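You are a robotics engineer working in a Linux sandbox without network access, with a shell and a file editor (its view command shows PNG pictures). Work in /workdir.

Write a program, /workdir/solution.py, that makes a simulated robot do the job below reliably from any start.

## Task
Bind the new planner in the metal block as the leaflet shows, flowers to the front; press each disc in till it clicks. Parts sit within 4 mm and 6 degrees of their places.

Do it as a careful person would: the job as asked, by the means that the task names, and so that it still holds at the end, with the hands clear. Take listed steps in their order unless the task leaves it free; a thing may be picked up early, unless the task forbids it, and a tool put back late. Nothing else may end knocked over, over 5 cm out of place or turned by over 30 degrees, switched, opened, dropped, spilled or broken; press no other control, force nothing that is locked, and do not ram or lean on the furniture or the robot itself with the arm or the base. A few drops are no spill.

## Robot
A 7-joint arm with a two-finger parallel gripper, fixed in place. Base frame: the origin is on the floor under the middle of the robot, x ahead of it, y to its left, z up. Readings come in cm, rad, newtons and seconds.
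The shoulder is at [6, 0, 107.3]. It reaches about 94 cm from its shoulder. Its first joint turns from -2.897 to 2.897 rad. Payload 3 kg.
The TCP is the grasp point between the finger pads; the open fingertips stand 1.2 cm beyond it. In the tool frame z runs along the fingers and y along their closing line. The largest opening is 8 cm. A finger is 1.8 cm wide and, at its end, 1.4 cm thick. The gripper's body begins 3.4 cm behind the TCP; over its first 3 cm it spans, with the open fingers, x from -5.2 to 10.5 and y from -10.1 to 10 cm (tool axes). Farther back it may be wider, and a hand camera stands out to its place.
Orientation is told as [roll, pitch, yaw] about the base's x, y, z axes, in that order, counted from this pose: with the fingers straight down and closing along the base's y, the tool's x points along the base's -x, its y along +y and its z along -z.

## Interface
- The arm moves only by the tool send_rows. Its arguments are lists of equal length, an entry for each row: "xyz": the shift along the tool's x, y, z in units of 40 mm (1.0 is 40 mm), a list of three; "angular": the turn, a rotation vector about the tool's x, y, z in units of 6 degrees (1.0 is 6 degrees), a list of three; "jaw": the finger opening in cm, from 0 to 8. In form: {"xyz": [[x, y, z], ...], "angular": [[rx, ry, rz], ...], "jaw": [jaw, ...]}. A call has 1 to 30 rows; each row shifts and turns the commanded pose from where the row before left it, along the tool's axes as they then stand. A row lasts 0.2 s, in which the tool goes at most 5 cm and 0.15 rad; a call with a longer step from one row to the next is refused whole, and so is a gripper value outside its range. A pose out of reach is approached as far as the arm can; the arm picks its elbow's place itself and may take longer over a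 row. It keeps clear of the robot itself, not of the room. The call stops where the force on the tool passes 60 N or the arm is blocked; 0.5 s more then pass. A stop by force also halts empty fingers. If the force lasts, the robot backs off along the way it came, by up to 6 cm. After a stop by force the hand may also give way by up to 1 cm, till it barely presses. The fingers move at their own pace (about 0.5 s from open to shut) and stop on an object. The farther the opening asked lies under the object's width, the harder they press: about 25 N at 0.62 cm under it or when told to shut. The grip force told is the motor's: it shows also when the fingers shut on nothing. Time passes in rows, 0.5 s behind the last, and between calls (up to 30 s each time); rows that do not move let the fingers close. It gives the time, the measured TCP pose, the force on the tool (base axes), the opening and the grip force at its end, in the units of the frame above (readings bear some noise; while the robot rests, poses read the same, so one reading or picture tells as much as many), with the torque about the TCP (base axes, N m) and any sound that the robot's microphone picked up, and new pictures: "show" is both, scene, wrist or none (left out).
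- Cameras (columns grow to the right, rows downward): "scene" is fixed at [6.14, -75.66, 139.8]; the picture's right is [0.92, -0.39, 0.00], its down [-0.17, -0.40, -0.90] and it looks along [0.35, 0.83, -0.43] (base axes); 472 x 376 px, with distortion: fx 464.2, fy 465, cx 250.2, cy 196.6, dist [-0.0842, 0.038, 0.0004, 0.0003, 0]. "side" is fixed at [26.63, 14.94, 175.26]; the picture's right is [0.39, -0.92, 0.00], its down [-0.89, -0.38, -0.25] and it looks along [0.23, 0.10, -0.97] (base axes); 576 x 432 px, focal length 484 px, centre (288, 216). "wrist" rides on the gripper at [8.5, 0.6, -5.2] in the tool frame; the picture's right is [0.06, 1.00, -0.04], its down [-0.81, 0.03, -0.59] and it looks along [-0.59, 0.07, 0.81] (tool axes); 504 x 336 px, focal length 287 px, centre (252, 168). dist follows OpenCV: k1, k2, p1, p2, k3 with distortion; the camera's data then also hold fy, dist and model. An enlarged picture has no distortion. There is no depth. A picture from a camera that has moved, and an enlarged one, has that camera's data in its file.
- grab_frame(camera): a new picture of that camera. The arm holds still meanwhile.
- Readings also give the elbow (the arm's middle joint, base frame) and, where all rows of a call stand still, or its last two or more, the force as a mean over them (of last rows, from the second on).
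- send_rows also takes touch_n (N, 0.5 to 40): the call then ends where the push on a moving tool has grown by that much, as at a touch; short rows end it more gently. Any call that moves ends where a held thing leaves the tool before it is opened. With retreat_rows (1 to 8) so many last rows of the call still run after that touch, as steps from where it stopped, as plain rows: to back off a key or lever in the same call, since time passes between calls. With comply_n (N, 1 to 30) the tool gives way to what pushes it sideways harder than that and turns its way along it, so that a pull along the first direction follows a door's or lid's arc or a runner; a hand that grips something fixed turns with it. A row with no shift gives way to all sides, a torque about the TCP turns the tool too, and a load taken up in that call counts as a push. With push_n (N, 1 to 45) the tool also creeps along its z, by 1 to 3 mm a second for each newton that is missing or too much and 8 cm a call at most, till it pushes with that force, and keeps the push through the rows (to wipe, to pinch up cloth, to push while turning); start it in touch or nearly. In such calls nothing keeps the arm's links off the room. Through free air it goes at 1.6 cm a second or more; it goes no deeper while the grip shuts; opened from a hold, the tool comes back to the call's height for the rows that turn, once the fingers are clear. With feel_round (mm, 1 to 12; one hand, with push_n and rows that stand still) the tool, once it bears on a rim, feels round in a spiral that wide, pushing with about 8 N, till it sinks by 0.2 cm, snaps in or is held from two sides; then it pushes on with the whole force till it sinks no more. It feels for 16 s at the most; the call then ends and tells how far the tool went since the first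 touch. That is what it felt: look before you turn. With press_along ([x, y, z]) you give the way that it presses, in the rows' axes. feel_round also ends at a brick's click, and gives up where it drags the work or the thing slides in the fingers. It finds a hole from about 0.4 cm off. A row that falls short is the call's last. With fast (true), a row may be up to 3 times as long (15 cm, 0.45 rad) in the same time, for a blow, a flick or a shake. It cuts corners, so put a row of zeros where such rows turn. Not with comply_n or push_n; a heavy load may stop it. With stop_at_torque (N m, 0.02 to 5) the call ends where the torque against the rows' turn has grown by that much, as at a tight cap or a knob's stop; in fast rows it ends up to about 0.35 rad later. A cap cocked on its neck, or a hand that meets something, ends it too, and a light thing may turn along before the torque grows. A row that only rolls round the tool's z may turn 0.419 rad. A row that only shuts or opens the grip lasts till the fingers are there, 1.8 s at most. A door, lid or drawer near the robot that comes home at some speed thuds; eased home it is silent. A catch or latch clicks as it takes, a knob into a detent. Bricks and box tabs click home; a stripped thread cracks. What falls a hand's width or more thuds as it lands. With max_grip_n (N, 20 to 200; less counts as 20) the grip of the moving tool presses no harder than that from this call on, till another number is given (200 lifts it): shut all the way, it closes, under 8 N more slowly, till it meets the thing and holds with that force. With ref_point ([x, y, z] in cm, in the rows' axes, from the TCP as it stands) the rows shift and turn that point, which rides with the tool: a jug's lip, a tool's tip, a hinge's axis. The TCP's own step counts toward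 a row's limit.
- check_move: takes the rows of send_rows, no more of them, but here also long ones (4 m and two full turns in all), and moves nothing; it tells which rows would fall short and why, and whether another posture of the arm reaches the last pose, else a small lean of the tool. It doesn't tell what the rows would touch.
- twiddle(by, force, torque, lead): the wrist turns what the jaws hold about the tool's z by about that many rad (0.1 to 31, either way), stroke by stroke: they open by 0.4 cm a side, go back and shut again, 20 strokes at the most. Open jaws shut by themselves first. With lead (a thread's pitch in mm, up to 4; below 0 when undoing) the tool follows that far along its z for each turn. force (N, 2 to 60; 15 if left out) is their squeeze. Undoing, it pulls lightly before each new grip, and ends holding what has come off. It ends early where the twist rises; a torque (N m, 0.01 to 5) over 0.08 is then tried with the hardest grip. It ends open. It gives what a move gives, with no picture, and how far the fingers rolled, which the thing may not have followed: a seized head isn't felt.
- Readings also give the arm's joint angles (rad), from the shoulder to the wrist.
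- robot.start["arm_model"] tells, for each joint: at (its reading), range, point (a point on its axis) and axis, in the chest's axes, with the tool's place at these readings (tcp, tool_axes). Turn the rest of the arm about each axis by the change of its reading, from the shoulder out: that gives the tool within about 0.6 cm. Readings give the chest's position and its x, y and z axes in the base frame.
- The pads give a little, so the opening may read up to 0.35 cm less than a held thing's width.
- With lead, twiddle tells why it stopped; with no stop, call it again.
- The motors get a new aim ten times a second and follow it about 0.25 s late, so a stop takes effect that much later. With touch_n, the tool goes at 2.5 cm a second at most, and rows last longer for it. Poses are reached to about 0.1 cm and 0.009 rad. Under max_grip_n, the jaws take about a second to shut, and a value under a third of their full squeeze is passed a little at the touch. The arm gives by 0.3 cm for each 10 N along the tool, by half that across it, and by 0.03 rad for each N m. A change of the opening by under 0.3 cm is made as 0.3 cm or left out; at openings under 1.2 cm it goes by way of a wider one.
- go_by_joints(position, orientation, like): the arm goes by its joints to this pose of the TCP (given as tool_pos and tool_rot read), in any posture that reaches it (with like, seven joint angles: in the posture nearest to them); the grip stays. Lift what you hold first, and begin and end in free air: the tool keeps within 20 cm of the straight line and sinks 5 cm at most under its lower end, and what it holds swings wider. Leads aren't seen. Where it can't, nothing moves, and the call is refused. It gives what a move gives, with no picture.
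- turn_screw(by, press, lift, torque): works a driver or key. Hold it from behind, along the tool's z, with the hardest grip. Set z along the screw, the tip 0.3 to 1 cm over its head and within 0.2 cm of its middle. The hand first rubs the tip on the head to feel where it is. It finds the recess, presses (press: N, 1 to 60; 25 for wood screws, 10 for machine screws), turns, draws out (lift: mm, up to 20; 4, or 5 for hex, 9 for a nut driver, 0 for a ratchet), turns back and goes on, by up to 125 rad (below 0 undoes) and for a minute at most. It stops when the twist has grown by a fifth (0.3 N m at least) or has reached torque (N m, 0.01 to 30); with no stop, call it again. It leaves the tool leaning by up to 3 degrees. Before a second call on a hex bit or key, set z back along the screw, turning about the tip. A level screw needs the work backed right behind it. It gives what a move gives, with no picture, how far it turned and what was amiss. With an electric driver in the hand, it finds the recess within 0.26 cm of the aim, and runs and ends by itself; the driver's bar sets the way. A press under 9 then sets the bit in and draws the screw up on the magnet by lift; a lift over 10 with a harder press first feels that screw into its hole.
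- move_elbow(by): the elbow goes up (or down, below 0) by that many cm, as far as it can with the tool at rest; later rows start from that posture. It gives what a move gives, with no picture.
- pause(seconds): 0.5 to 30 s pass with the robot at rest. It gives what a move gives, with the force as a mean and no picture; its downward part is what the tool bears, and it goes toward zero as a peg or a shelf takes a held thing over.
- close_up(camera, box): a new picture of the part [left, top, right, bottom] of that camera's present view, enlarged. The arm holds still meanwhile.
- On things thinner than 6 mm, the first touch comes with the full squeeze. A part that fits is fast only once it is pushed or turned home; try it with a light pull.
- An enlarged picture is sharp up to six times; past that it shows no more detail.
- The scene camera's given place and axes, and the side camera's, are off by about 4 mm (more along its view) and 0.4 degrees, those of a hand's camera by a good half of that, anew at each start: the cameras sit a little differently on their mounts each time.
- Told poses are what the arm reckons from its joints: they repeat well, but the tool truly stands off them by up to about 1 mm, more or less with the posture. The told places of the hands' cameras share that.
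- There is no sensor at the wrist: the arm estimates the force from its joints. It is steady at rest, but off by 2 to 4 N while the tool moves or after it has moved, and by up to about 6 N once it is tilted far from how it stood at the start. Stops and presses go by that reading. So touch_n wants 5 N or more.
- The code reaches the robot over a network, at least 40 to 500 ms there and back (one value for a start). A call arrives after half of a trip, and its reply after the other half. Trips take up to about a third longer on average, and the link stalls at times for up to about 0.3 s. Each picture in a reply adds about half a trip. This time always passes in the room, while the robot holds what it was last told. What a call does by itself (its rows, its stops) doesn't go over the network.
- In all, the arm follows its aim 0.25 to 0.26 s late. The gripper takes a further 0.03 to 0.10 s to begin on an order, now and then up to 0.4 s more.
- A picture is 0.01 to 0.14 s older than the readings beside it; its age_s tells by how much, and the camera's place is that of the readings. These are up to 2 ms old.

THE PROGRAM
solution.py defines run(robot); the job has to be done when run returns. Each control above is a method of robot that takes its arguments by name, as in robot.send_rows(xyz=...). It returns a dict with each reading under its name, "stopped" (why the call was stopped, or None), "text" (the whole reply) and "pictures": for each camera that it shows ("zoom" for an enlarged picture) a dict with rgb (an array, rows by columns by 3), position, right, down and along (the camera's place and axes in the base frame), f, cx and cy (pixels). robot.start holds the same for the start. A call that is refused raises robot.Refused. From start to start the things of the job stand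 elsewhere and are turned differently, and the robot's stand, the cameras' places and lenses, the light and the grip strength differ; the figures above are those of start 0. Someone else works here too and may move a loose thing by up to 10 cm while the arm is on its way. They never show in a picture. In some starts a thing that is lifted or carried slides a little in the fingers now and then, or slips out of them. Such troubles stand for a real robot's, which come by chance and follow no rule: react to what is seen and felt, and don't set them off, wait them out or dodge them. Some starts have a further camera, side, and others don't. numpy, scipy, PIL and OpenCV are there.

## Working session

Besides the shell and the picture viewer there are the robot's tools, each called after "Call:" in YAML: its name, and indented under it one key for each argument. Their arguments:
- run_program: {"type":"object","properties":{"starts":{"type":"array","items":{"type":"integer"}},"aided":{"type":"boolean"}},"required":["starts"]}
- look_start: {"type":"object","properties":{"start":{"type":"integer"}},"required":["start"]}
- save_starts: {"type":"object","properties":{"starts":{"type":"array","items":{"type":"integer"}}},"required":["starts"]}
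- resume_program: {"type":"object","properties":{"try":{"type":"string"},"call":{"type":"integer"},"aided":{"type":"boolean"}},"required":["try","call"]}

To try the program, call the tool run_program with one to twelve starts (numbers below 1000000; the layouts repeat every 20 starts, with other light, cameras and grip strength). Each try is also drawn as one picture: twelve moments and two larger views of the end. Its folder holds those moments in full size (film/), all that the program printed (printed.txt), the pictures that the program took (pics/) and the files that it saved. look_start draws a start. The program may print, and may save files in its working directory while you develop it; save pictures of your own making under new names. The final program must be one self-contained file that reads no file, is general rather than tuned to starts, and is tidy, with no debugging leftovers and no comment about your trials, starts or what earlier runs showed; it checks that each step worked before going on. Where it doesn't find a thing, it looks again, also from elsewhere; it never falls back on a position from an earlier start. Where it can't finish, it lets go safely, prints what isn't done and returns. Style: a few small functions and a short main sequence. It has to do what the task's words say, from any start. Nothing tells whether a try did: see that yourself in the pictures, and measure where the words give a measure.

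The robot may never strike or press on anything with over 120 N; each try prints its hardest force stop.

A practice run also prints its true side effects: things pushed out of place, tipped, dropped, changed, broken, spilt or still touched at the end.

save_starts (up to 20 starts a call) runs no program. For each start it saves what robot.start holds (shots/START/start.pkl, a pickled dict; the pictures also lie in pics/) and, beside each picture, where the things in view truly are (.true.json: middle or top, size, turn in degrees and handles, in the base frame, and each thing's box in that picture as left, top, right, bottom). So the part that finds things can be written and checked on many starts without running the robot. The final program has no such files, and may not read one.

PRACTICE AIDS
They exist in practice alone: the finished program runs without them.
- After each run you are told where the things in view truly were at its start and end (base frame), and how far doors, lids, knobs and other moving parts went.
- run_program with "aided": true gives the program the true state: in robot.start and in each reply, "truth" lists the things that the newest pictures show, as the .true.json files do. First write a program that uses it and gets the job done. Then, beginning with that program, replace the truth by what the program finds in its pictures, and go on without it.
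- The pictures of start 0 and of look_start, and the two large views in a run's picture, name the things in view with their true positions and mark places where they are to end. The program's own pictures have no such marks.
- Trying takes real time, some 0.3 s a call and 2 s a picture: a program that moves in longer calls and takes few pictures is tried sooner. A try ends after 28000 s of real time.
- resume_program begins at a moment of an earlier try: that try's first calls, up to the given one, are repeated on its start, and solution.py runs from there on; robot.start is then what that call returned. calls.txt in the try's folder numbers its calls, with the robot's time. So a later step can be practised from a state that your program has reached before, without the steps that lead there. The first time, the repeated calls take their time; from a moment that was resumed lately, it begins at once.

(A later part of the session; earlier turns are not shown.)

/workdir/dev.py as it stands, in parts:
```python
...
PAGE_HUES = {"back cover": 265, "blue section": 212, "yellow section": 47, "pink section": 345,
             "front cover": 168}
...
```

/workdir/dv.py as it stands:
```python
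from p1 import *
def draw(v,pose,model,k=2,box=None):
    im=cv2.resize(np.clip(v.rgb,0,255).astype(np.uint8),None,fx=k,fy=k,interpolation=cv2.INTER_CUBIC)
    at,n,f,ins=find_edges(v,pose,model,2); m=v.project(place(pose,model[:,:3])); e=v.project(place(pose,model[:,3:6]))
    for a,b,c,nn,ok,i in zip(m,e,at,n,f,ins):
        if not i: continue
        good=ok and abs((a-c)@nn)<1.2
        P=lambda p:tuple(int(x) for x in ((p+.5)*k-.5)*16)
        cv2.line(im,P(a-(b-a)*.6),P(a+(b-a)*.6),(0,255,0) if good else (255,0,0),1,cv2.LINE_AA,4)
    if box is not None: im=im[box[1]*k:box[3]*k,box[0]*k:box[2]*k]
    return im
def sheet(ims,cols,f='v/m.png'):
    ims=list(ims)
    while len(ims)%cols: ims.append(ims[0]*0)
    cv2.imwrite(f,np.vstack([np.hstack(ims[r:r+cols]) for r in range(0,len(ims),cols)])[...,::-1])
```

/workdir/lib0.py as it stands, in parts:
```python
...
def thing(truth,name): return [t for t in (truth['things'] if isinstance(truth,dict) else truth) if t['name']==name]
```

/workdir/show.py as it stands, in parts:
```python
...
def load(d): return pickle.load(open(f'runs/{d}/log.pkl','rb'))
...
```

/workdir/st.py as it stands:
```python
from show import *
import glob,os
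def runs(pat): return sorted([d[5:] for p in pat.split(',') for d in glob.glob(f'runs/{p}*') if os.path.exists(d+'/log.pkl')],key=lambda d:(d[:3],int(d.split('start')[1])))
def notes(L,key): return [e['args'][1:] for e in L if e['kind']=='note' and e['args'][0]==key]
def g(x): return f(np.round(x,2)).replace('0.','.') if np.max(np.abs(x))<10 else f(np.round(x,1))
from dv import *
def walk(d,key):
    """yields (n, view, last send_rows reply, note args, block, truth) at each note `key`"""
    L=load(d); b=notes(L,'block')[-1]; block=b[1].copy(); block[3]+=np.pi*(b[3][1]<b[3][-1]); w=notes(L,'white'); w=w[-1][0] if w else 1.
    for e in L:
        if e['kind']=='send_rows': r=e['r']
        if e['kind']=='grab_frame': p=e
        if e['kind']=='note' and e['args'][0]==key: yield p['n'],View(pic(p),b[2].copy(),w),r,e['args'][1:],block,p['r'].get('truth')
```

Call:
run_program:
  starts: [0,4,136,143,157,201,202,205,208,211,214,215]
  aided: true

```text
start 0: the program ran to its end; ended at 709 s after 432 calls; force stops 0; side effects: none; picture: runs/024_start0/film.png
truly, at the start (base frame, cm): binding block middle [47.8, 27.6, 76.8], turned 27.0 degrees; front cover middle [49.0, 51.6, 81.1], turned -71.0 degrees; pink section middle [56.7, 54.2, 80.7], turned 109.0 degrees; yellow section middle [41.5, 49.0, 80.7], turned 109.0 degrees; blue section middle [52.9, 52.9, 80.7], turned 109.0 degrees; back cover middle [45.2, 50.3, 81.1], turned -71.0 degrees; binding disc middle [61.3, 9.8, 77.0], turned -124.0 degrees; binding disc middle [57.8, 4.7, 77.0], turned -124.0 degrees; binding disc middle [59.5, 7.2, 77.0], turned -124.0 degrees; binding disc middle [52.5, -3.0, 77.0], turned -124.0 degrees; binding disc middle [54.3, -0.4, 77.0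], turned -124.0 degrees; binding disc middle [50.8, -5.6, 77.0], turned -126.0 degrees; binding disc middle [56.0, 2.1, 77.0], turned -124.0 degrees; page rack middle [49.1, 51.6, 76.0], turned -71.0 degrees
truly, at the end (base frame, cm): binding block middle [47.8, 27.6, 76.8], turned 27.0 degrees; front cover middle [48.5, 26.2, 81.1], turned 27.0 degrees; pink section middle [48.2, 26.8, 81.4], turned 27.0 degrees; yellow section middle [47.8, 27.6, 81.4], turned 27.0 degrees; blue section middle [47.4, 28.3, 81.4], turned 27.0 degrees; back cover middle [47.1, 28.9, 81.1], turned -153.0 degrees; binding disc middle [41.0, 24.2, 88.2], turned 27.0 degrees; binding disc middle [43.3, 25.3, 88.2], turned 27.0 degrees; binding disc middle [45.5, 26.5, 88.2], turned 27.0 degrees; binding disc middle [47.8, 27.6, 88.2], turned 27.0 degrees; binding disc middle [54.6, 31.1, 88.2], turned 27.0 degrees; binding disc middle [52.3, 29.9, 88.2], turned 27.0 degrees; binding disc middle [50.1, 28.8, 88.2], turned 27.0 degrees; page rack middle [49.0, 51.5, 76.0], turned -72.0 degrees

start 4: the program ran to its end; ended at 810 s after 476 calls; force stops 0; side effects: none; picture: runs/024_start4/film.png
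truly, at the start (base frame, cm): binding block middle [26.6, 49.0, 75.7], turned -153.0 degrees; front cover middle [16.2, 66.5, 79.9], turned -98.0 degrees; pink section middle [20.3, 66.0, 79.6], turned 82.0 degrees; yellow section middle [8.5, 67.6, 79.6], turned 82.0 degrees; blue section middle [24.2, 65.5, 79.6], turned 82.0 degrees; back cover middle [12.3, 67.0, 79.9], turned -98.0 degrees; binding disc middle [53.2, 25.8, 75.9], turned 160.0 degrees; binding disc middle [44.7, 29.3, 75.9], turned -22.0 degrees; binding disc middle [41.8, 30.5, 75.9], turned 155.0 degrees; binding disc middle [39.0, 31.7, 75.9], turned 158.0 degrees; binding disc middle [50.3, 27.0, 75.9], turned -22.0 degrees; binding disc middle [56.0, 24.7, 75.9], turned 158.0 degrees; binding disc middle [47.5, 28.2, 75.9], turned 158.0 degrees; page rack middle [16.3, 66.5, 74.9], turned -98.0 degrees
truly, at the end (base frame, cm): binding block middle [26.6, 49.0, 75.7], turned -153.0 degrees; front cover middle [25.9, 50.5, 79.9], turned -153.0 degrees; pink section middle [26.3, 49.8, 80.3], turned 27.0 degrees; yellow section middle [26.7, 49.0, 80.3], turned 26.0 degrees; blue section middle [27.0, 48.3, 80.3], turned 26.0 degrees; back cover middle [27.4, 47.6, 79.9], turned -153.0 degrees; binding disc middle [19.9, 45.7, 87.0], turned -153.0 degrees; binding disc middle [26.7, 49.0, 87.0], turned 27.0 degrees; binding disc middle [33.4, 52.4, 87.0], turned -154.0 degrees; binding disc middle [31.2, 51.3, 87.0], turned -154.0 degrees; binding disc middle [24.4, 47.9, 87.0], turned 27.0 degrees; binding disc middle [22.2, 46.8, 87.0], turned -153.0 degrees; binding disc middle [28.9, 50.1, 87.0], turned -153.0 degrees; page rack middle [16.4, 66.5, 74.9], turned -98.0 degrees
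The blue section: it slipped from the fingers.
The pink section: it slipped from the fingers.

start 136: the program ran to its end; ended at 714 s after 434 calls; force stops 0; side effects: none; picture: runs/024_start136/film.png
truly, at the start (base frame, cm): binding block middle [33.9, 42.4, 76.5], turned 90.0 degrees; front cover middle [8.3, 62.7, 80.6], turned -56.0 degrees; pink section middle [14.7, 67.2, 80.3], turned 124.0 degrees; yellow section middle [11.6, 65.0, 80.3], turned -56.0 degrees; blue section middle [2.0, 58.4, 80.3], turned -56.0 degrees; back cover middle [5.1, 60.5, 80.6], turned -56.0 degrees; binding disc middle [54.1, 27.0, 76.7], turned -42.0 degrees; binding disc middle [56.4, 25.0, 76.7], turned -42.0 degrees; binding disc middle [47.5, 33.0, 76.7], turned 140.0 degrees; binding disc middle [45.3, 35.0, 76.7], turned -42.0 degrees; binding disc middle [58.6, 23.0, 76.7], turned -42.0 degrees; binding disc middle [49.7, 31.0, 76.7], turned -42.0 degrees; binding disc middle [51.9, 29.0, 76.7], turned 138.0 degrees; disc rack middle [51.9, 29.0, 74.9], turned -42.0 degrees
truly, at the end (base frame, cm): binding block middle [33.9, 42.4, 76.5], turned 90.0 degrees; front cover middle [35.4, 42.4, 80.6], turned 90.0 degrees; pink section middle [34.7, 42.4, 81.0], turned 90.0 degrees; yellow section middle [33.8, 42.4, 81.0], turned -90.0 degrees; blue section middle [33.1, 42.4, 81.0], turned -90.0 degrees; back cover middle [32.4, 42.4, 80.6], turned -90.0 degrees; binding disc middle [33.8, 44.9, 87.5], turned 90.0 degrees; binding disc middle [33.8, 47.3, 87.5], turned 90.0 degrees; binding disc middle [33.8, 35.1, 87.5], turned -90.0 degrees; binding disc middle [33.8, 37.5, 87.5], turned 90.0 degrees; binding disc middle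 [33.8, 49.8, 87.5], turned 90.0 degrees; binding disc middle [33.8, 42.4, 87.5], turned 90.0 degrees; binding disc middle [33.8, 40.0, 87.5], turned -90.0 degrees; leaflet middle [50.2, 62.3, 87.3], turned -55.0 degrees; page rack middle [8.4, 62.8, 75.7], turned -56.0 degrees; disc rack middle [51.9, 29.0, 74.9], turned -42.0 degrees

start 143: the program ran to its end; ended at 408 s after 237 calls; force stops 0; side effects: none; picture: runs/024_start143/film.png
truly, at the start (base frame, cm): binding block middle [30.1, 75.0, 76.0], turned 173.0 degrees; front cover middle [-0.9, 67.6, 80.2], turned 0.0 degrees; pink section middle [-0.9, 71.6, 79.9], turned 0.0 degrees; yellow section middle [-0.8, 75.5, 79.9], turned 0.0 degrees; blue section middle [-1.0, 59.9, 79.9], turned 180.0 degrees; back cover middle [-0.9, 63.7, 80.2], turned 0.0 degrees; binding disc middle [35.4, 52.8, 76.2], turned 176.0 degrees; binding disc middle [41.4, 52.4, 76.2], turned 176.0 degrees; binding disc middle [38.4, 52.6, 76.2], turned 176.0 degrees; binding disc middle [50.4, 51.8, 76.2], turned 176.0 degrees; binding disc middle [47.4, 52.0, 76.2], turned -2.0 degrees; binding disc middle [44.4, 52.2, 76.2], turned -4.0 degrees; binding disc middle [53.4, 51.6, 76.2], turned -4.0 degrees; disc rack middle [44.4, 52.2, 74.5], turned -4.0 degrees
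truly, at the end (base frame, cm): binding block middle [30.1, 75.0, 76.0], turned 173.0 degrees; front cover middle [15.0, 71.5, 76.5], turned -87.0 degrees; pink section middle [30.2, 75.8, 80.6], turned -7.0 degrees; yellow section middle [30.1, 75.0, 80.6], turned -7.0 degrees; blue section middle [30.0, 74.2, 80.6], turned 173.0 degrees; back cover middle [30.0, 73.6, 80.2], turned -7.0 degrees; binding disc middle [35.4, 52.8, 76.2], turned 176.0 degrees; binding disc middle [41.4, 52.4, 76.2], turned 176.0 degrees; binding disc middle [38.4, 52.6, 76.2], turned 176.0 degrees; binding disc middle [50.4, 51.8, 76.2], turned 176.0 degrees; binding disc middle [47.4, 52.0, 76.2], turned -2.0 degrees; binding disc middle [44.4, 52.2, 76.2], turned -4.0 degrees; binding disc middle [53.4, 51.6, 76.2], turned -4.0 degrees; leaflet middle [33.5, 99.8, 87.8], turned 5.0 degrees; disc rack middle [44.4, 52.2, 74.5], turned -4.0 degrees; page rack middle [-0.9, 67.5, 75.3], turned 0.0 degrees
The pink section: it slipped from the fingers.
The front cover: it slipped from the fingers.
Not finished: the front cover was not found

start 157: the program ran to its end; ended at 713 s after 467 calls; force stops 0; side effects: none; picture: runs/024_start157/film.png
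truly, at the start (base frame, cm): binding block middle [17.8, 56.1, 77.3], turned 38.0 degrees; front cover middle [2.2, 69.1, 81.7], turned -18.0 degrees; pink section middle [1.0, 65.3, 81.3], turned 162.0 degrees; yellow section middle [4.7, 76.9, 81.3], turned -18.0 degrees; blue section middle [5.9, 80.8, 81.3], turned -18.0 degrees; back cover middle [3.4, 72.9, 81.7], turned -18.0 degrees; binding disc middle [31.3, 47.1, 77.5], turned -34.0 degrees; binding disc middle [39.2, 41.8, 77.5], turned -34.0 degrees; binding disc middle [33.9, 45.3, 77.5], turned -34.0 degrees; binding disc middle [44.4, 38.3, 77.5], turned -34.0 degrees; binding disc middle [36.5, 43.6, 77.5], turned -35.0 degrees; binding disc middle [47.0, 36.6, 77.5], turned -34.0 degrees; binding disc middle [41.8, 40.1, 77.5], turned -34.0 degrees; disc rack middle [39.2, 42.0, 75.7], turned -34.0 degrees
truly, at the end (base frame, cm): binding block middle [17.8, 56.1, 77.3], turned 38.0 degrees; front cover middle [18.8, 54.8, 81.7], turned 38.0 degrees; pink section middle [18.3, 55.4, 82.0], turned 39.0 degrees; yellow section middle [17.8, 56.0, 82.0], turned -142.0 degrees; blue section middle [17.3, 56.7, 82.0], turned -142.0 degrees; back cover middle [16.8, 57.3, 81.7], turned -142.0 degrees; binding disc middle [11.8, 51.2, 88.9], turned 39.0 degrees; binding disc middle [13.8, 52.8, 88.9], turned 38.0 degrees; binding disc middle [15.8, 54.4, 88.9], turned 38.0 degrees; binding disc middle [17.8, 56.0, 88.9], turned 38.0 degrees; binding disc middle [19.8, 57.6, 88.9], turned 39.0 degrees; binding disc middle [21.8, 59.2, 88.9], turned 38.0 degrees; binding disc middle [23.8, 60.8, 88.9], turned 39.0 degrees; page rack middle [3.3, 72.7, 76.5], turned -16.0 degrees; leaflet middle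 [35.8, 87.1, 87.4], turned -27.0 degrees

start 201: the program ran to its end; ended at 680 s after 456 calls; force stops 0; side effects: none; picture: runs/024_start201/film.png
truly, at the start (base frame, cm): binding block middle [55.2, 35.2, 75.7], turned 113.0 degrees; front cover middle [30.8, 53.2, 79.8], turned -59.0 degrees; pink section middle [40.8, 59.2, 79.5], turned 121.0 degrees; yellow section middle [37.5, 57.2, 79.5], turned 121.0 degrees; blue section middle [27.7, 51.3, 79.5], turned 121.0 degrees; back cover middle [34.1, 55.2, 79.8], turned -59.0 degrees; binding disc middle [55.5, 1.4, 75.9], turned 104.0 degrees; binding disc middle [53.7, 7.1, 75.9], turned -75.0 degrees; binding disc middle [51.3, 15.7, 75.9], turned -75.0 degrees; binding disc middle [54.7, 4.3, 75.9], turned -73.0 degrees; binding disc middle [50.5, 18.5, 75.9], turned 106.0 degrees; binding disc middle [52.2, 12.8, 75.9], turned -75.0 degrees; binding disc middle [52.9, 10.0, 75.9], turned -75.0 degrees; disc rack middle [53.0, 10.0, 74.2], turned -75.0 degrees
truly, at the end (base frame, cm): binding block middle [55.2, 35.2, 75.7], turned 113.0 degrees; front cover middle [56.7, 35.9, 79.8], turned 113.0 degrees; pink section middle [56.0, 35.6, 80.1], turned 113.0 degrees; yellow section middle [55.2, 35.2, 80.1], turned 113.0 degrees; blue section middle [54.5, 34.9, 80.1], turned 113.0 degrees; back cover middle [53.8, 34.6, 79.8], turned -67.0 degrees; binding disc middle [52.3, 41.9, 86.6], turned 114.0 degrees; binding disc middle [55.2, 35.2, 86.6], turned -66.0 degrees; binding disc middle [56.1, 33.0, 86.6], turned -67.0 degrees; binding disc middle [53.3, 39.7, 86.6], turned -67.0 degrees; binding disc middle [58.1, 28.5, 86.6], turned 114.0 degrees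; binding disc middle [57.1, 30.8, 86.6], turned -67.0 degrees; binding disc middle [54.2, 37.5, 86.6], turned -66.0 degrees; leaflet middle [72.0, 56.6, 87.5], turned -55.0 degrees; disc rack middle [53.0, 10.0, 74.2], turned -74.0 degrees
A gold disc: it slipped from the fingers.

start 202: the program ran to its end; ended at 646 s after 451 calls; force stops 0; side effects: none; picture: runs/024_start202/film.png
truly, at the start (base frame, cm): binding block middle [38.2, 48.1, 76.1], turned 12.0 degrees; front cover middle [24.2, 74.9, 80.6], turned -10.0 degrees; pink section middle [22.7, 66.7, 80.2], turned -10.0 degrees; yellow section middle [25.7, 83.3, 80.2], turned -10.0 degrees; blue section middle [24.9, 79.1, 80.2], turned 170.0 degrees; back cover middle [23.4, 70.7, 80.6], turned -10.0 degrees; binding disc middle [62.9, 39.3, 76.3], turned -74.0 degrees; binding disc middle [66.5, 26.7, 76.3], turned -74.0 degrees; binding disc middle [63.8, 36.2, 76.3], turned -74.0 degrees; binding disc middle [67.3, 23.6, 76.3], turned -74.0 degrees; binding disc middle [64.7, 33.0, 76.3], turned -74.0 degrees; binding disc middle [68.2, 20.4, 76.3], turned -74.0 degrees; binding disc middle [65.6, 29.9, 76.3], turned -74.0 degrees; disc rack middle [65.4, 29.8, 74.4], turned -74.0 degrees
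truly, at the end (base frame, cm): binding block middle [38.1, 48.2, 76.1], turned 12.0 degrees; front cover middle [38.5, 46.6, 80.6], turned 12.0 degrees; pink section middle [38.4, 47.3, 81.0], turned -168.0 degrees; yellow section middle [38.2, 48.2, 81.0], turned -168.0 degrees; blue section middle [38.0, 49.0, 81.0], turned 12.0 degrees; back cover middle [37.8, 49.9, 80.6], turned -168.0 degrees; binding disc middle [30.3, 46.5, 88.1], turned 12.0 degrees; binding disc middle [32.9, 47.1, 88.1], turned 12.0 degrees; binding disc middle [35.5, 47.6, 88.1], turned 12.0 degrees; binding disc middle [38.2, 48.2, 88.1], turned 12.0 degrees; binding disc middle [40.8, 48.7, 88.1], turned 12.0 degrees; binding disc middle [43.4, 49.2, 88.1], turned 12.0 degrees; binding disc middle [46.0, 49.8, 88.1], turned 12.0 degrees; page rack middle [23.9, 74.0, 75.2], turned -10.0 degrees

start 205: the program ran to its end; ended at 675 s after 423 calls; force stops 0; side effects: none; picture: runs/024_start205/film.png
truly, at the start (base frame, cm): binding block middle [33.1, 43.6, 75.6], turned 44.0 degrees; front cover middle [6.4, 63.6, 80.1], turned -60.0 degrees; pink section middle [17.2, 69.9, 79.8], turned 120.0 degrees; yellow section middle [2.7, 61.4, 79.8], turned 120.0 degrees; blue section middle [13.5, 67.8, 79.8], turned 120.0 degrees; back cover middle [10.0, 65.7, 80.1], turned -60.0 degrees; binding disc middle [42.8, 29.8, 75.8], turned -34.0 degrees; binding disc middle [53.6, 22.6, 75.8], turned -34.0 degrees; binding disc middle [45.5, 28.0, 75.8], turned -34.0 degrees; binding disc middle [56.3, 20.8, 75.8], turned -34.0 degrees; binding disc middle [48.2, 26.2, 75.8], turned -34.0 degrees; binding disc middle [59.0, 19.0, 75.8], turned -34.0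 degrees; binding disc middle [50.9, 24.4, 75.8], turned -34.0 degrees; page rack middle [9.9, 65.6, 74.8], turned -60.0 degrees
truly, at the end (base frame, cm): binding block middle [33.1, 43.6, 75.6], turned 44.0 degrees; front cover middle [34.2, 42.6, 80.1], turned 44.0 degrees; pink section middle [33.7, 43.1, 80.5], turned 44.0 degrees; yellow section middle [33.2, 43.6, 80.5], turned 44.0 degrees; blue section middle [32.5, 44.3, 80.5], turned 44.0 degrees; back cover middle [32.0, 44.9, 80.1], turned -136.0 degrees; binding disc middle [27.4, 38.1, 87.6], turned 44.0 degrees; binding disc middle [29.3, 39.9, 87.6], turned 44.0 degrees; binding disc middle [31.3, 41.8, 87.6], turned 44.0 degrees; binding disc middle [33.2, 43.6, 87.6], turned 44.0 degrees; binding disc middle [35.1, 45.5, 87.6], turned 45.0 degrees; binding disc middle [37.0, 47.3, 87.6], turned 45.0 degrees; binding disc middle [38.9, 49.2, 87.6], turned 44.0 degrees; page rack middle [10.1, 65.8, 74.8], turned -60.0 degrees; leaflet middle [46.3, 78.0, 87.3], turned -44.0 degrees

start 208: the program ran to its end; ended at 721 s after 460 calls; force stops 0; side effects: none; picture: runs/024_start208/film.png
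truly, at the start (base frame, cm): binding block middle [39.4, 57.1, 77.4], turned -134.0 degrees; front cover middle [20.3, 75.8, 81.6], turned -41.0 degrees; pink section middle [15.2, 70.0, 81.3], turned 139.0 degrees; yellow section middle [22.9, 78.8, 81.3], turned -41.0 degrees; blue section middle [25.5, 81.8, 81.3], turned -41.0 degrees; back cover middle [17.7, 72.8, 81.6], turned -41.0 degrees; binding disc middle [57.8, 36.4, 77.6], turned 1.0 degrees; binding disc middle [60.9, 36.4, 77.6], turned 1.0 degrees; binding disc middle [73.0, 36.6, 77.6], turned 1.0 degrees; binding disc middle [70.0, 36.5, 77.6], turned -179.0 degrees; binding disc middle [66.9, 36.5, 77.6], turned 1.0 degrees; binding disc middle [54.8, 36.3, 77.6], turned -179.0 degrees; binding disc middle [63.9, 36.4, 77.6], turned -179.0 degrees
truly, at the end (base frame, cm): binding block middle [39.4, 57.1, 77.4], turned -134.0 degrees; front cover middle [38.4, 58.1, 81.6], turned -134.0 degrees; pink section middle [38.9, 57.6, 82.0], turned 46.0 degrees; yellow section middle [39.5, 57.1, 82.0], turned -134.0 degrees; blue section middle [40.0, 56.6, 82.0], turned -134.0 degrees; back cover middle [40.5, 56.1, 81.6], turned -134.0 degrees; binding disc middle [44.7, 62.4, 88.6], turned 46.0 degrees; binding disc middle [39.5, 57.1, 88.6], turned 46.0 degrees; binding disc middle [34.3, 51.7, 88.6], turned 46.0 degrees; binding disc middle [36.0, 53.5, 88.6], turned -134.0 degrees; binding disc middle [37.7, 55.3, 88.6], turned 46.0 degrees; binding disc middle [42.9, 60.6, 88.6], turned -133.0 degrees; binding disc middle [41.2, 58.8, 88.6], turned -134.0 degrees; page rack middle [20.1, 75.4, 76.6], turned -41.0 degrees

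start 211: the program ran to its end; ended at 623 s after 421 calls; force stops 0; side effects: none; picture: runs/024_start211/film.png
truly, at the start (base frame, cm): binding block middle [51.2, 44.6, 76.9], turned -42.0 degrees; front cover middle [25.7, 60.4, 81.2], turned -63.0 degrees; pink section middle [33.0, 64.2, 80.9], turned 117.0 degrees; yellow section middle [18.5, 56.8, 80.9], turned 117.0 degrees; blue section middle [29.4, 62.3, 80.9], turned 117.0 degrees; back cover middle [22.1, 58.6, 81.2], turned -63.0 degrees; binding disc middle [46.5, 23.2, 77.1], turned -44.0 degrees; binding disc middle [55.6, 14.5, 77.1], turned -44.0 degrees; binding disc middle [48.8, 21.1, 77.1], turned -44.0 degrees; binding disc middle [53.4, 16.7, 77.1], turned -44.0 degrees; binding disc middle [51.1, 18.9, 77.1], turned -44.0 degrees; binding disc middle [60.2, 10.1, 77.1], turned -44.0 degrees; binding disc middle [57.9, 12.3, 77.1], turned -45.0 degrees; disc rack middle [53.4, 16.8, 75.2], turned -44.0 degrees
truly, at the end (base frame, cm): binding block middle [51.2, 44.6, 76.9], turned -42.0 degrees; front cover middle [50.1, 43.4, 81.2], turned -42.0 degrees; pink section middle [50.6, 44.0, 81.6], turned 138.0 degrees; yellow section middle [51.2, 44.7, 81.6], turned 138.0 degrees; blue section middle [51.7, 45.2, 81.6], turned 138.0 degrees; back cover middle [52.3, 45.8, 81.2], turned -42.0 degrees; binding disc middle [45.5, 49.9, 88.5], turned -42.0 degrees; binding disc middle [51.2, 44.7, 88.5], turned -42.0 degrees; binding disc middle [49.3, 46.4, 88.5], turned -42.0 degrees; binding disc middle [47.4, 48.1, 88.5], turned -42.0 degrees; binding disc middle [53.2, 42.9, 88.5], turned -42.0 degrees; binding disc middle [55.1, 41.2, 88.5],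 turned -42.0 degrees; binding disc middle [57.0, 39.5, 88.5], turned -42.0 degrees; leaflet middle [77.6, 56.1, 87.4], turned -37.0 degrees; page rack middle [25.7, 60.5, 76.0], turned -63.0 degrees

start 214: the program ran to its end; ended at 693 s after 471 calls; force stops 0; side effects: none; picture: runs/024_start214/film.png
truly, at the start (base frame, cm): binding block middle [32.3, 48.6, 76.2], turned -137.0 degrees; front cover middle [16.7, 69.1, 80.5], turned -62.0 degrees; pink section middle [23.8, 72.8, 80.1], turned 118.0 degrees; yellow section middle [9.8, 65.5, 80.1], turned 118.0 degrees; blue section middle [20.3, 71.0, 80.1], turned 118.0 degrees; back cover middle [13.2, 67.2, 80.5], turned -62.0 degrees; binding disc middle [44.5, 42.3, 76.4], turned 158.0 degrees; binding disc middle [55.8, 37.9, 76.4], turned -19.0 degrees; binding disc middle [47.3, 41.2, 76.4], turned 158.0 degrees; binding disc middle [58.7, 36.7, 76.4], turned 158.0 degrees; binding disc middle [50.2, 40.1, 76.4], turned 158.0 degrees; binding disc middle [61.5, 35.6, 76.4], turned 158.0 degrees; binding disc middle [53.0, 39.0, 76.4], turned 158.0 degrees; page rack middle [16.8, 69.1, 75.4], turned -62.0 degrees
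truly, at the end (base frame, cm): binding block middle [32.3, 48.6, 76.2], turned -137.0 degrees; front cover middle [31.2, 49.8, 80.5], turned -137.0 degrees; pink section middle [31.8, 49.2, 80.8], turned 43.0 degrees; yellow section middle [32.3, 48.6, 80.8], turned 43.0 degrees; blue section middle [32.9, 48.0, 80.8], turned 43.0 degrees; back cover middle [33.4, 47.4, 80.5], turned -137.0 degrees; binding disc middle [37.8, 53.7, 87.5], turned -137.0 degrees; binding disc middle [36.0, 52.0, 87.5], turned 43.0 degrees; binding disc middle [34.1, 50.3, 87.5], turned -137.0 degrees; binding disc middle [32.3, 48.6, 87.5], turned -137.0 degrees; binding disc middle [30.4, 46.9, 87.5], turned -137.0 degrees; binding disc middle [28.6, 45.2, 87.5], turned -137.0 degrees; binding disc middle [26.8, 43.5, 87.5], turned -137.0 degrees; page rack middle [16.8, 69.1, 75.4], turned -62.0 degrees; leaflet middle [57.0, 74.7, 87.9], turned -44.0 degrees; disc rack middle [53.0, 39.0, 74.7], turned -22.0 degrees
The blue section: it slipped from the fingers.
The blue section: it slipped from the fingers.

start 215: the program ran to its end; ended at 616 s after 434 calls; force stops 0; side effects: none; picture: runs/024_start215/film.png
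truly, at the start (base frame, cm): binding block middle [43.6, 56.0, 75.6], turned 45.0 degrees; front cover middle [24.0, 69.7, 79.8], turned -60.0 degrees; pink section middle [34.4, 75.7, 79.5], turned 120.0 degrees; yellow section middle [20.7, 67.8, 79.5], turned 120.0 degrees; blue section middle [31.0, 73.7, 79.5], turned 120.0 degrees; back cover middle [27.4, 71.7, 79.8], turned -60.0 degrees; binding disc middle [48.3, 31.1, 75.8], turned 129.0 degrees; binding disc middle [54.1, 24.0, 75.8], turned 129.0 degrees; binding disc middle [50.2, 28.8, 75.8], turned 129.0 degrees; binding disc middle [58.0, 19.3, 75.8], turned 129.0 degrees; binding disc middle [56.0, 21.7, 75.8], turned 130.0 degrees; binding disc middle [59.9, 16.9, 75.8], turned 127.0 degrees; binding disc middle [52.2, 26.4, 75.8], turned -49.0 degrees
truly, at the end (base frame, cm): binding block middle [43.6, 56.0, 75.6], turned 45.0 degrees; front cover middle [44.8, 54.9, 79.8], turned 45.0 degrees; pink section middle [44.2, 55.5, 80.1], turned 45.0 degrees; yellow section middle [43.7, 56.1, 80.1], turned 45.0 degrees; blue section middle [43.1, 56.6, 80.1], turned 45.0 degrees; back cover middle [42.6, 57.1, 79.8], turned -135.0 degrees; binding disc middle [38.3, 50.8, 86.8], turned -134.0 degrees; binding disc middle [40.1, 52.6, 86.8], turned -135.0 degrees; binding disc middle [41.9, 54.3, 86.8], turned -135.0 degrees; binding disc middle [43.7, 56.1, 86.8], turned -135.0 degrees; binding disc middle [49.0, 61.4, 86.8], turned -135.0 degrees; binding disc middle [47.2, 59.6, 86.8], turned -135.0 degrees; binding disc middle [45.4, 57.9, 86.8], turned 45.0 degrees; page rack middle [27.5, 71.9, 74.8], turned -59.0 degrees; leaflet middle [69.7, 67.3, 85.7], turned -56.0 degrees
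```

```bash
cd /workdir && python3 res.py 024 | cut -c1-260; python3 ev.py 024; python3 - <<'E'
from st import *
for d in runs('024,017,010,009'):
    L=load(d)
    for i,e in enumerate(L):
        if e['kind']=='send_rows' and 'left the tool' in e['r']['text'] and e['kw']['jaw'][-1]==0:
            p=[x for x in L[:i] if x['kind']=='send_rows'][-1]['r']; r=e['r']
            print(d,e['n'],'grip',p['grasp_force'],p['width'],'->',r['grasp_force'],r['width'],'rows',len(e['kw']['jaw']),g(np.array(e['kw']['xyz'][0])*4),r['stopped'][:18],p['tool_pos'],r['tool_pos'])
E
```

```text
024_start0 t708 OK  p.09 d.07 F||||||| blk.96 chk1./.2 face.79 edge.64 seat.68/.1 hold1. pre.87 roll.64 viv1.78/4.04 j3 .71 u2 
024_start4 t809 OK  p.14 d.2 F|||||28|| blk1. chk1./.05 face.87 edge.38 seat.26/.35 hold1. pre.85 roll.57 viv1.67/4.54 j3 .66 u2 The blue section: it slipped from the fingers. / The pink section: it slipped from the fingers.
024_start136 t713 OK  p.1 d.13 F||28|28|28|28|28|28 blk1. chk.86/.04 face.87 edge.32 seat.55/.15 hold1. pre.75 roll.57 viv1.66/3.85 j3 1.73 u4 
024_start143 t407 BAD p16.5 d28.6 F blk1. chk1./.09 face.66 edge.63 seat.18/.38 hold0 pre0 roll0 j3 .9 u1 The pink section: it slipped from the fingers. / The front cover: it slipped from the fingers. / Not finished: the front cover was not found
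024_start157 t712 OK  p.1 d.14 F|28!40|28!40|28!40|28|28|28!40|28!40 blk.98 chk1./.2 face.84 edge.47 seat.66/.46 hold1. pre.86 roll.71 viv1.6/3.28 j3 .66 u1 
024_start201 t680 OK  p.18 d.09 F||||||| blk1. chk1./.09 face.87 edge.45 seat.61/.14 hold.96 pre.94 roll.64 viv1.76/2.5 j3 .9 u1 A gold disc: it slipped from the fingers.
024_start202 t646 OK  p.13 d.11 F|28|28|28|28|28|28|28 blk1. chk1./.18 face.84 edge.47 seat.58/.12 hold.94 pre.96 roll.64 viv1.65/3.4 j3 .87 u1 
024_start205 t674 OK  p.19 d.12 F|28|28|28|28|||28 blk.99 chk.9/.05 face.84 edge.74 seat.71/.22 hold.98 pre.84 roll.64 viv1.63/3.62 j3 .66 u1 
024_start208 t720 OK  p.12 d.13 F|||28|||| blk1. chk.97/.07 face.63 edge.45 seat.82/.13 hold.96 pre.82 roll.57 viv1.68/3.49 j3 .63 u1 
024_start211 t622 OK  p.1 d.12 F||||||| blk.98 chk.9/.1 face.82 edge.53 seat.79/.16 hold1. pre.83 roll.5 viv1.72/2.82 j3 .63 u1 
024_start214 t693 OK  p.11 d.08 F||||||| blk1. chk1./.13 face.79 edge.47 seat.32/.26 hold.94 pre.9 roll.64 viv1.59/4.1 j3 .87 u1 The blue section: it slipped from the fingers. / The blue section: it slipped from the fingers.
024_start215 t616 OK  p.14 d.16 F||||||| blk1. chk.9/.05 face.87 edge.68 seat.84/.1 hold.96 pre.89 roll.57 viv1.68/3.62 j3 .74 u0 
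024_start0  go-slide@256(t+4)[. -.3] re-slide@416(t+4)[-. -.5]
024_start4  blLEFT@82(t+4.8 z+14) piLEFT@177(t+2.8 z+4) go-slide@345(t+12)[. -.3]
024_start143  piLEFT@151(t+3.0 z+4) frLEFT@205(t+8.0 z+17) thud@205
024_start157  ye-slide@126(t+8)[. -.3]t0 ye-slide@129(t+10)[-. -.6]t1 fr-slide@205(t+6)[-.1 -.5]t0
024_start201  goLEFT@225(t+2.5 z+3)
024_start202  MOVE@161 page r[0. -0.4]
024_start208  fr-slide@213(t+3)[-.1 -1.7]t1 go-slide@348(t+5)[-. -.4]
024_start211  re-slide@350(t+10)[-.1 -.7]
024_start214  blLEFT@87(t+2.5 z+4) blLEFT@108(t+2.5 z+3) ye-slide@167(t+8)[-. -.6]t0 re-slide@427(t+4)[.1 -.5] re-slide@466(t+16)[-. -.5]
009_start0 110 grip 25.5 0.49 -> 19.6 0.0 rows 4 [. . -.9] stopped in row 4:  [41.46, 48.93, 85.95] [41.44, 48.93, 89.51]
009_start0 326 grip 24.8 0.39 -> 19.6 0.0 rows 21 [1. 1.22 .] stopped in row 15: [50.58, -5.54, 103.36] [48.67, 17.49, 103.31]
010_start4 85 grip 36.3 0.5 -> 27.0 0.0 rows 4 [-.01 .01 -3.48] stopped in row 4:  [24.2, 65.52, 88.29] [24.05, 65.58, 100.92]
017_start158 357 grip 57.9 0.36 -> 30.6 0.0 rows 4 [. -. -.75] stopped in row 4:  [52.37, 19.59, 79.55] [52.32, 19.56, 82.55]
024_start4 82 grip 36.5 0.5 -> 27.3 0.0 rows 4 [.02 . -3.48] stopped in row 3:  [24.18, 65.51, 88.29] [24.17, 65.43, 98.2]
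024_start4 177 grip 36.1 0.5 -> 27.6 0.0 rows 4 [-. . -.9] stopped in row 4:  [20.28, 66.02, 84.66] [20.3, 65.97, 88.23]
024_start143 151 grip 50.9 0.48 -> 39.2 0.0 rows 4 [. . -.9] stopped in row 4:  [-0.92, 71.45, 84.5] [-0.9, 71.42, 88.11]
024_start143 205 grip 50.7 0.3 -> 39.2 0.0 rows 26 [1. -.32 .] stopped in row 17: [-0.91, 67.45, 102.64] [15.13, 72.58, 102.76]
024_start201 225 grip 36.0 0.33 -> 20.1 0.0 rows 4 [-. . -.75] stopped in row 4:  [50.59, 18.53, 77.45] [50.59, 18.51, 80.46]
024_start214 87 grip 24.0 0.47 -> 9.4 0.0 rows 4 [. . -.9] stopped in row 4:  [20.26, 70.94, 85.36] [20.3, 70.93, 88.99]
024_start214 108 grip 24.4 0.49 -> 9.5 0.0 rows 4 [-. -.01 -.9] stopped in row 4:  [20.14, 70.97, 85.31] [20.17, 70.94, 88.78]
```

```bash
cd /workdir
python3 - <<'E'
from st import *
from lib0 import thing
L=load('024_start143'); print([e['n'] for e in L if e['kind']=='grab_frame' and e['n']>200])
T=[e['r']['truth'] for e in L if e.get('r',{}).get('truth') and thing(e['r']['truth'],'front cover')][-1]; print(thing(T,'front cover'))
E
ls runs/024_start143/film
```

```text
[208, 211, 213, 215, 217, 219, 221, 223, 225, 227, 229, 231, 233, 235, 237]
[{'name': 'front cover', 'centre': [15.0, 71.5, 76.5], 'size': [18.5, 0.3, 12.1], 'yaw': -87.0, 'tilt': 62, 'foot_top_z': [73.5, 79.5]}]
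00_0s.png
01_28s.png
02_46s.png
03_69s.png
04_91s.png
05_117s.png
06_142s.png
07_178s.png
08_228s.png
09_284s.png
10_336s.png
11_408s.png
```

View /workdir/runs/024_start143/film.png

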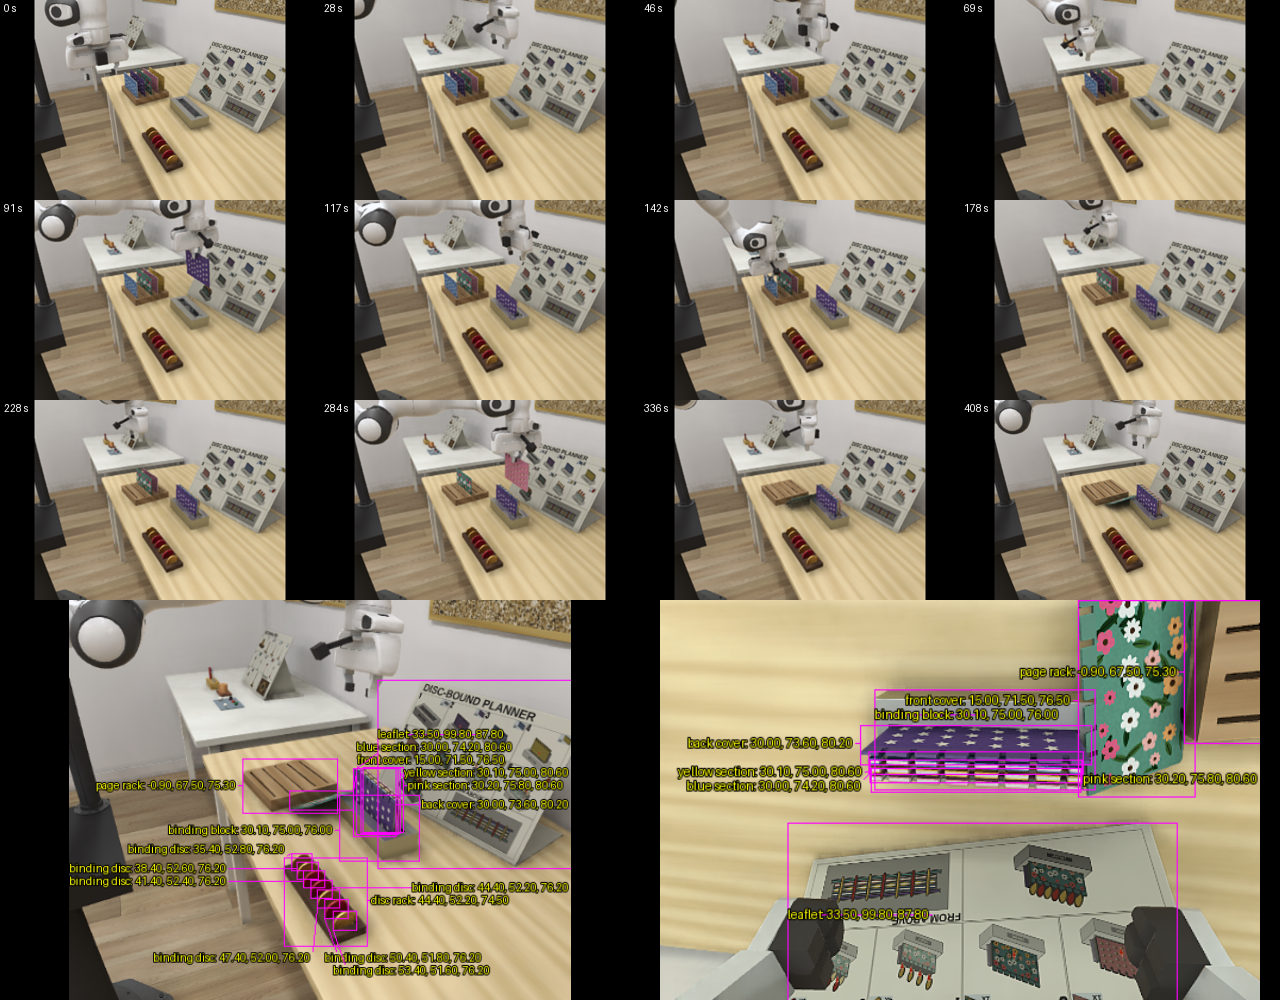

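```bash
cd /workdir && python3 - <<'E'
from st import *
R=[]
for d in runs('016,017,024'):
    L=load(d); n=0
    for e in L:
        n=e.get('n',n)
        if e['kind']=='note' and e['args'][0]=='seated': R.append((d,n,*e['args'][1:]))
print(len(R))
for r in sorted(R,key=lambda r:r[3])[:14]: print(r[0],r[1],r[2],g(r[3]),g(r[4][:3]),r[5])
print()
for r in sorted(R,key=lambda r:-np.linalg.norm(r[4]))[:7]: print(r[0],r[1],r[2],g(r[3]),g(r[4][:3]),r[5])
for name in PAGE_HUES: print(name,g(np.percentile([r[3] for r in R if r[2]==name],[10,50,90])))
E
```

```text
165
024_start143 155 pink section .18 [-.05 -. .19] yellow section
024_start143 208 front cover .18 [.14 .01 -.16] None
024_start4 86 blue section .26 [.08 .01 -.34] None
024_start214 91 blue section .32 [-.12 -.01 -.11] None
024_start214 112 blue section .34 [-.11 -.01 .24] None
024_start4 181 pink section .39 [-.01 -.01 -.14] yellow section
016_start130 227 front cover .53 [-.09 .01 .06] front cover
024_start136 210 front cover .55 [-.06 -.04 -.01] front cover
016_start136 215 front cover .58 [-.09 .02 -.08] front cover
024_start202 218 front cover .58 [-.07 .01 -.05] front cover
024_start201 203 front cover .61 [-.08 -.01 -.02] front cover
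016_start129 226 front cover .63 [.05 -.03 .09] front cover
016_start130 106 blue section .63 [-. -.01 .18] blue section
024_start143 72 back cover .63 [-.15 -.01 .35] back cover

024_start157 217 front cover .66 [.09 -.01 .45] front cover
016_start131 226 front cover .68 [.09 .03 .4] front cover
024_start143 72 back cover .63 [-.15 -.01 .35] back cover
024_start4 86 blue section .26 [.08 .01 -.34] None
017_start133 67 back cover .92 [-.02 -.03 -.32] back cover
017_start143 215 front cover .74 [.08 .01 -.29] front cover
016_start133 69 back cover .92 [-.12 -.06 -.26] back cover
back cover [.82 .91 .97]
blue section [.65 .84 .95]
yellow section [.92 .97 1.]
pink section [.84 .95 .99]
front cover [.58 .78 .97]
```

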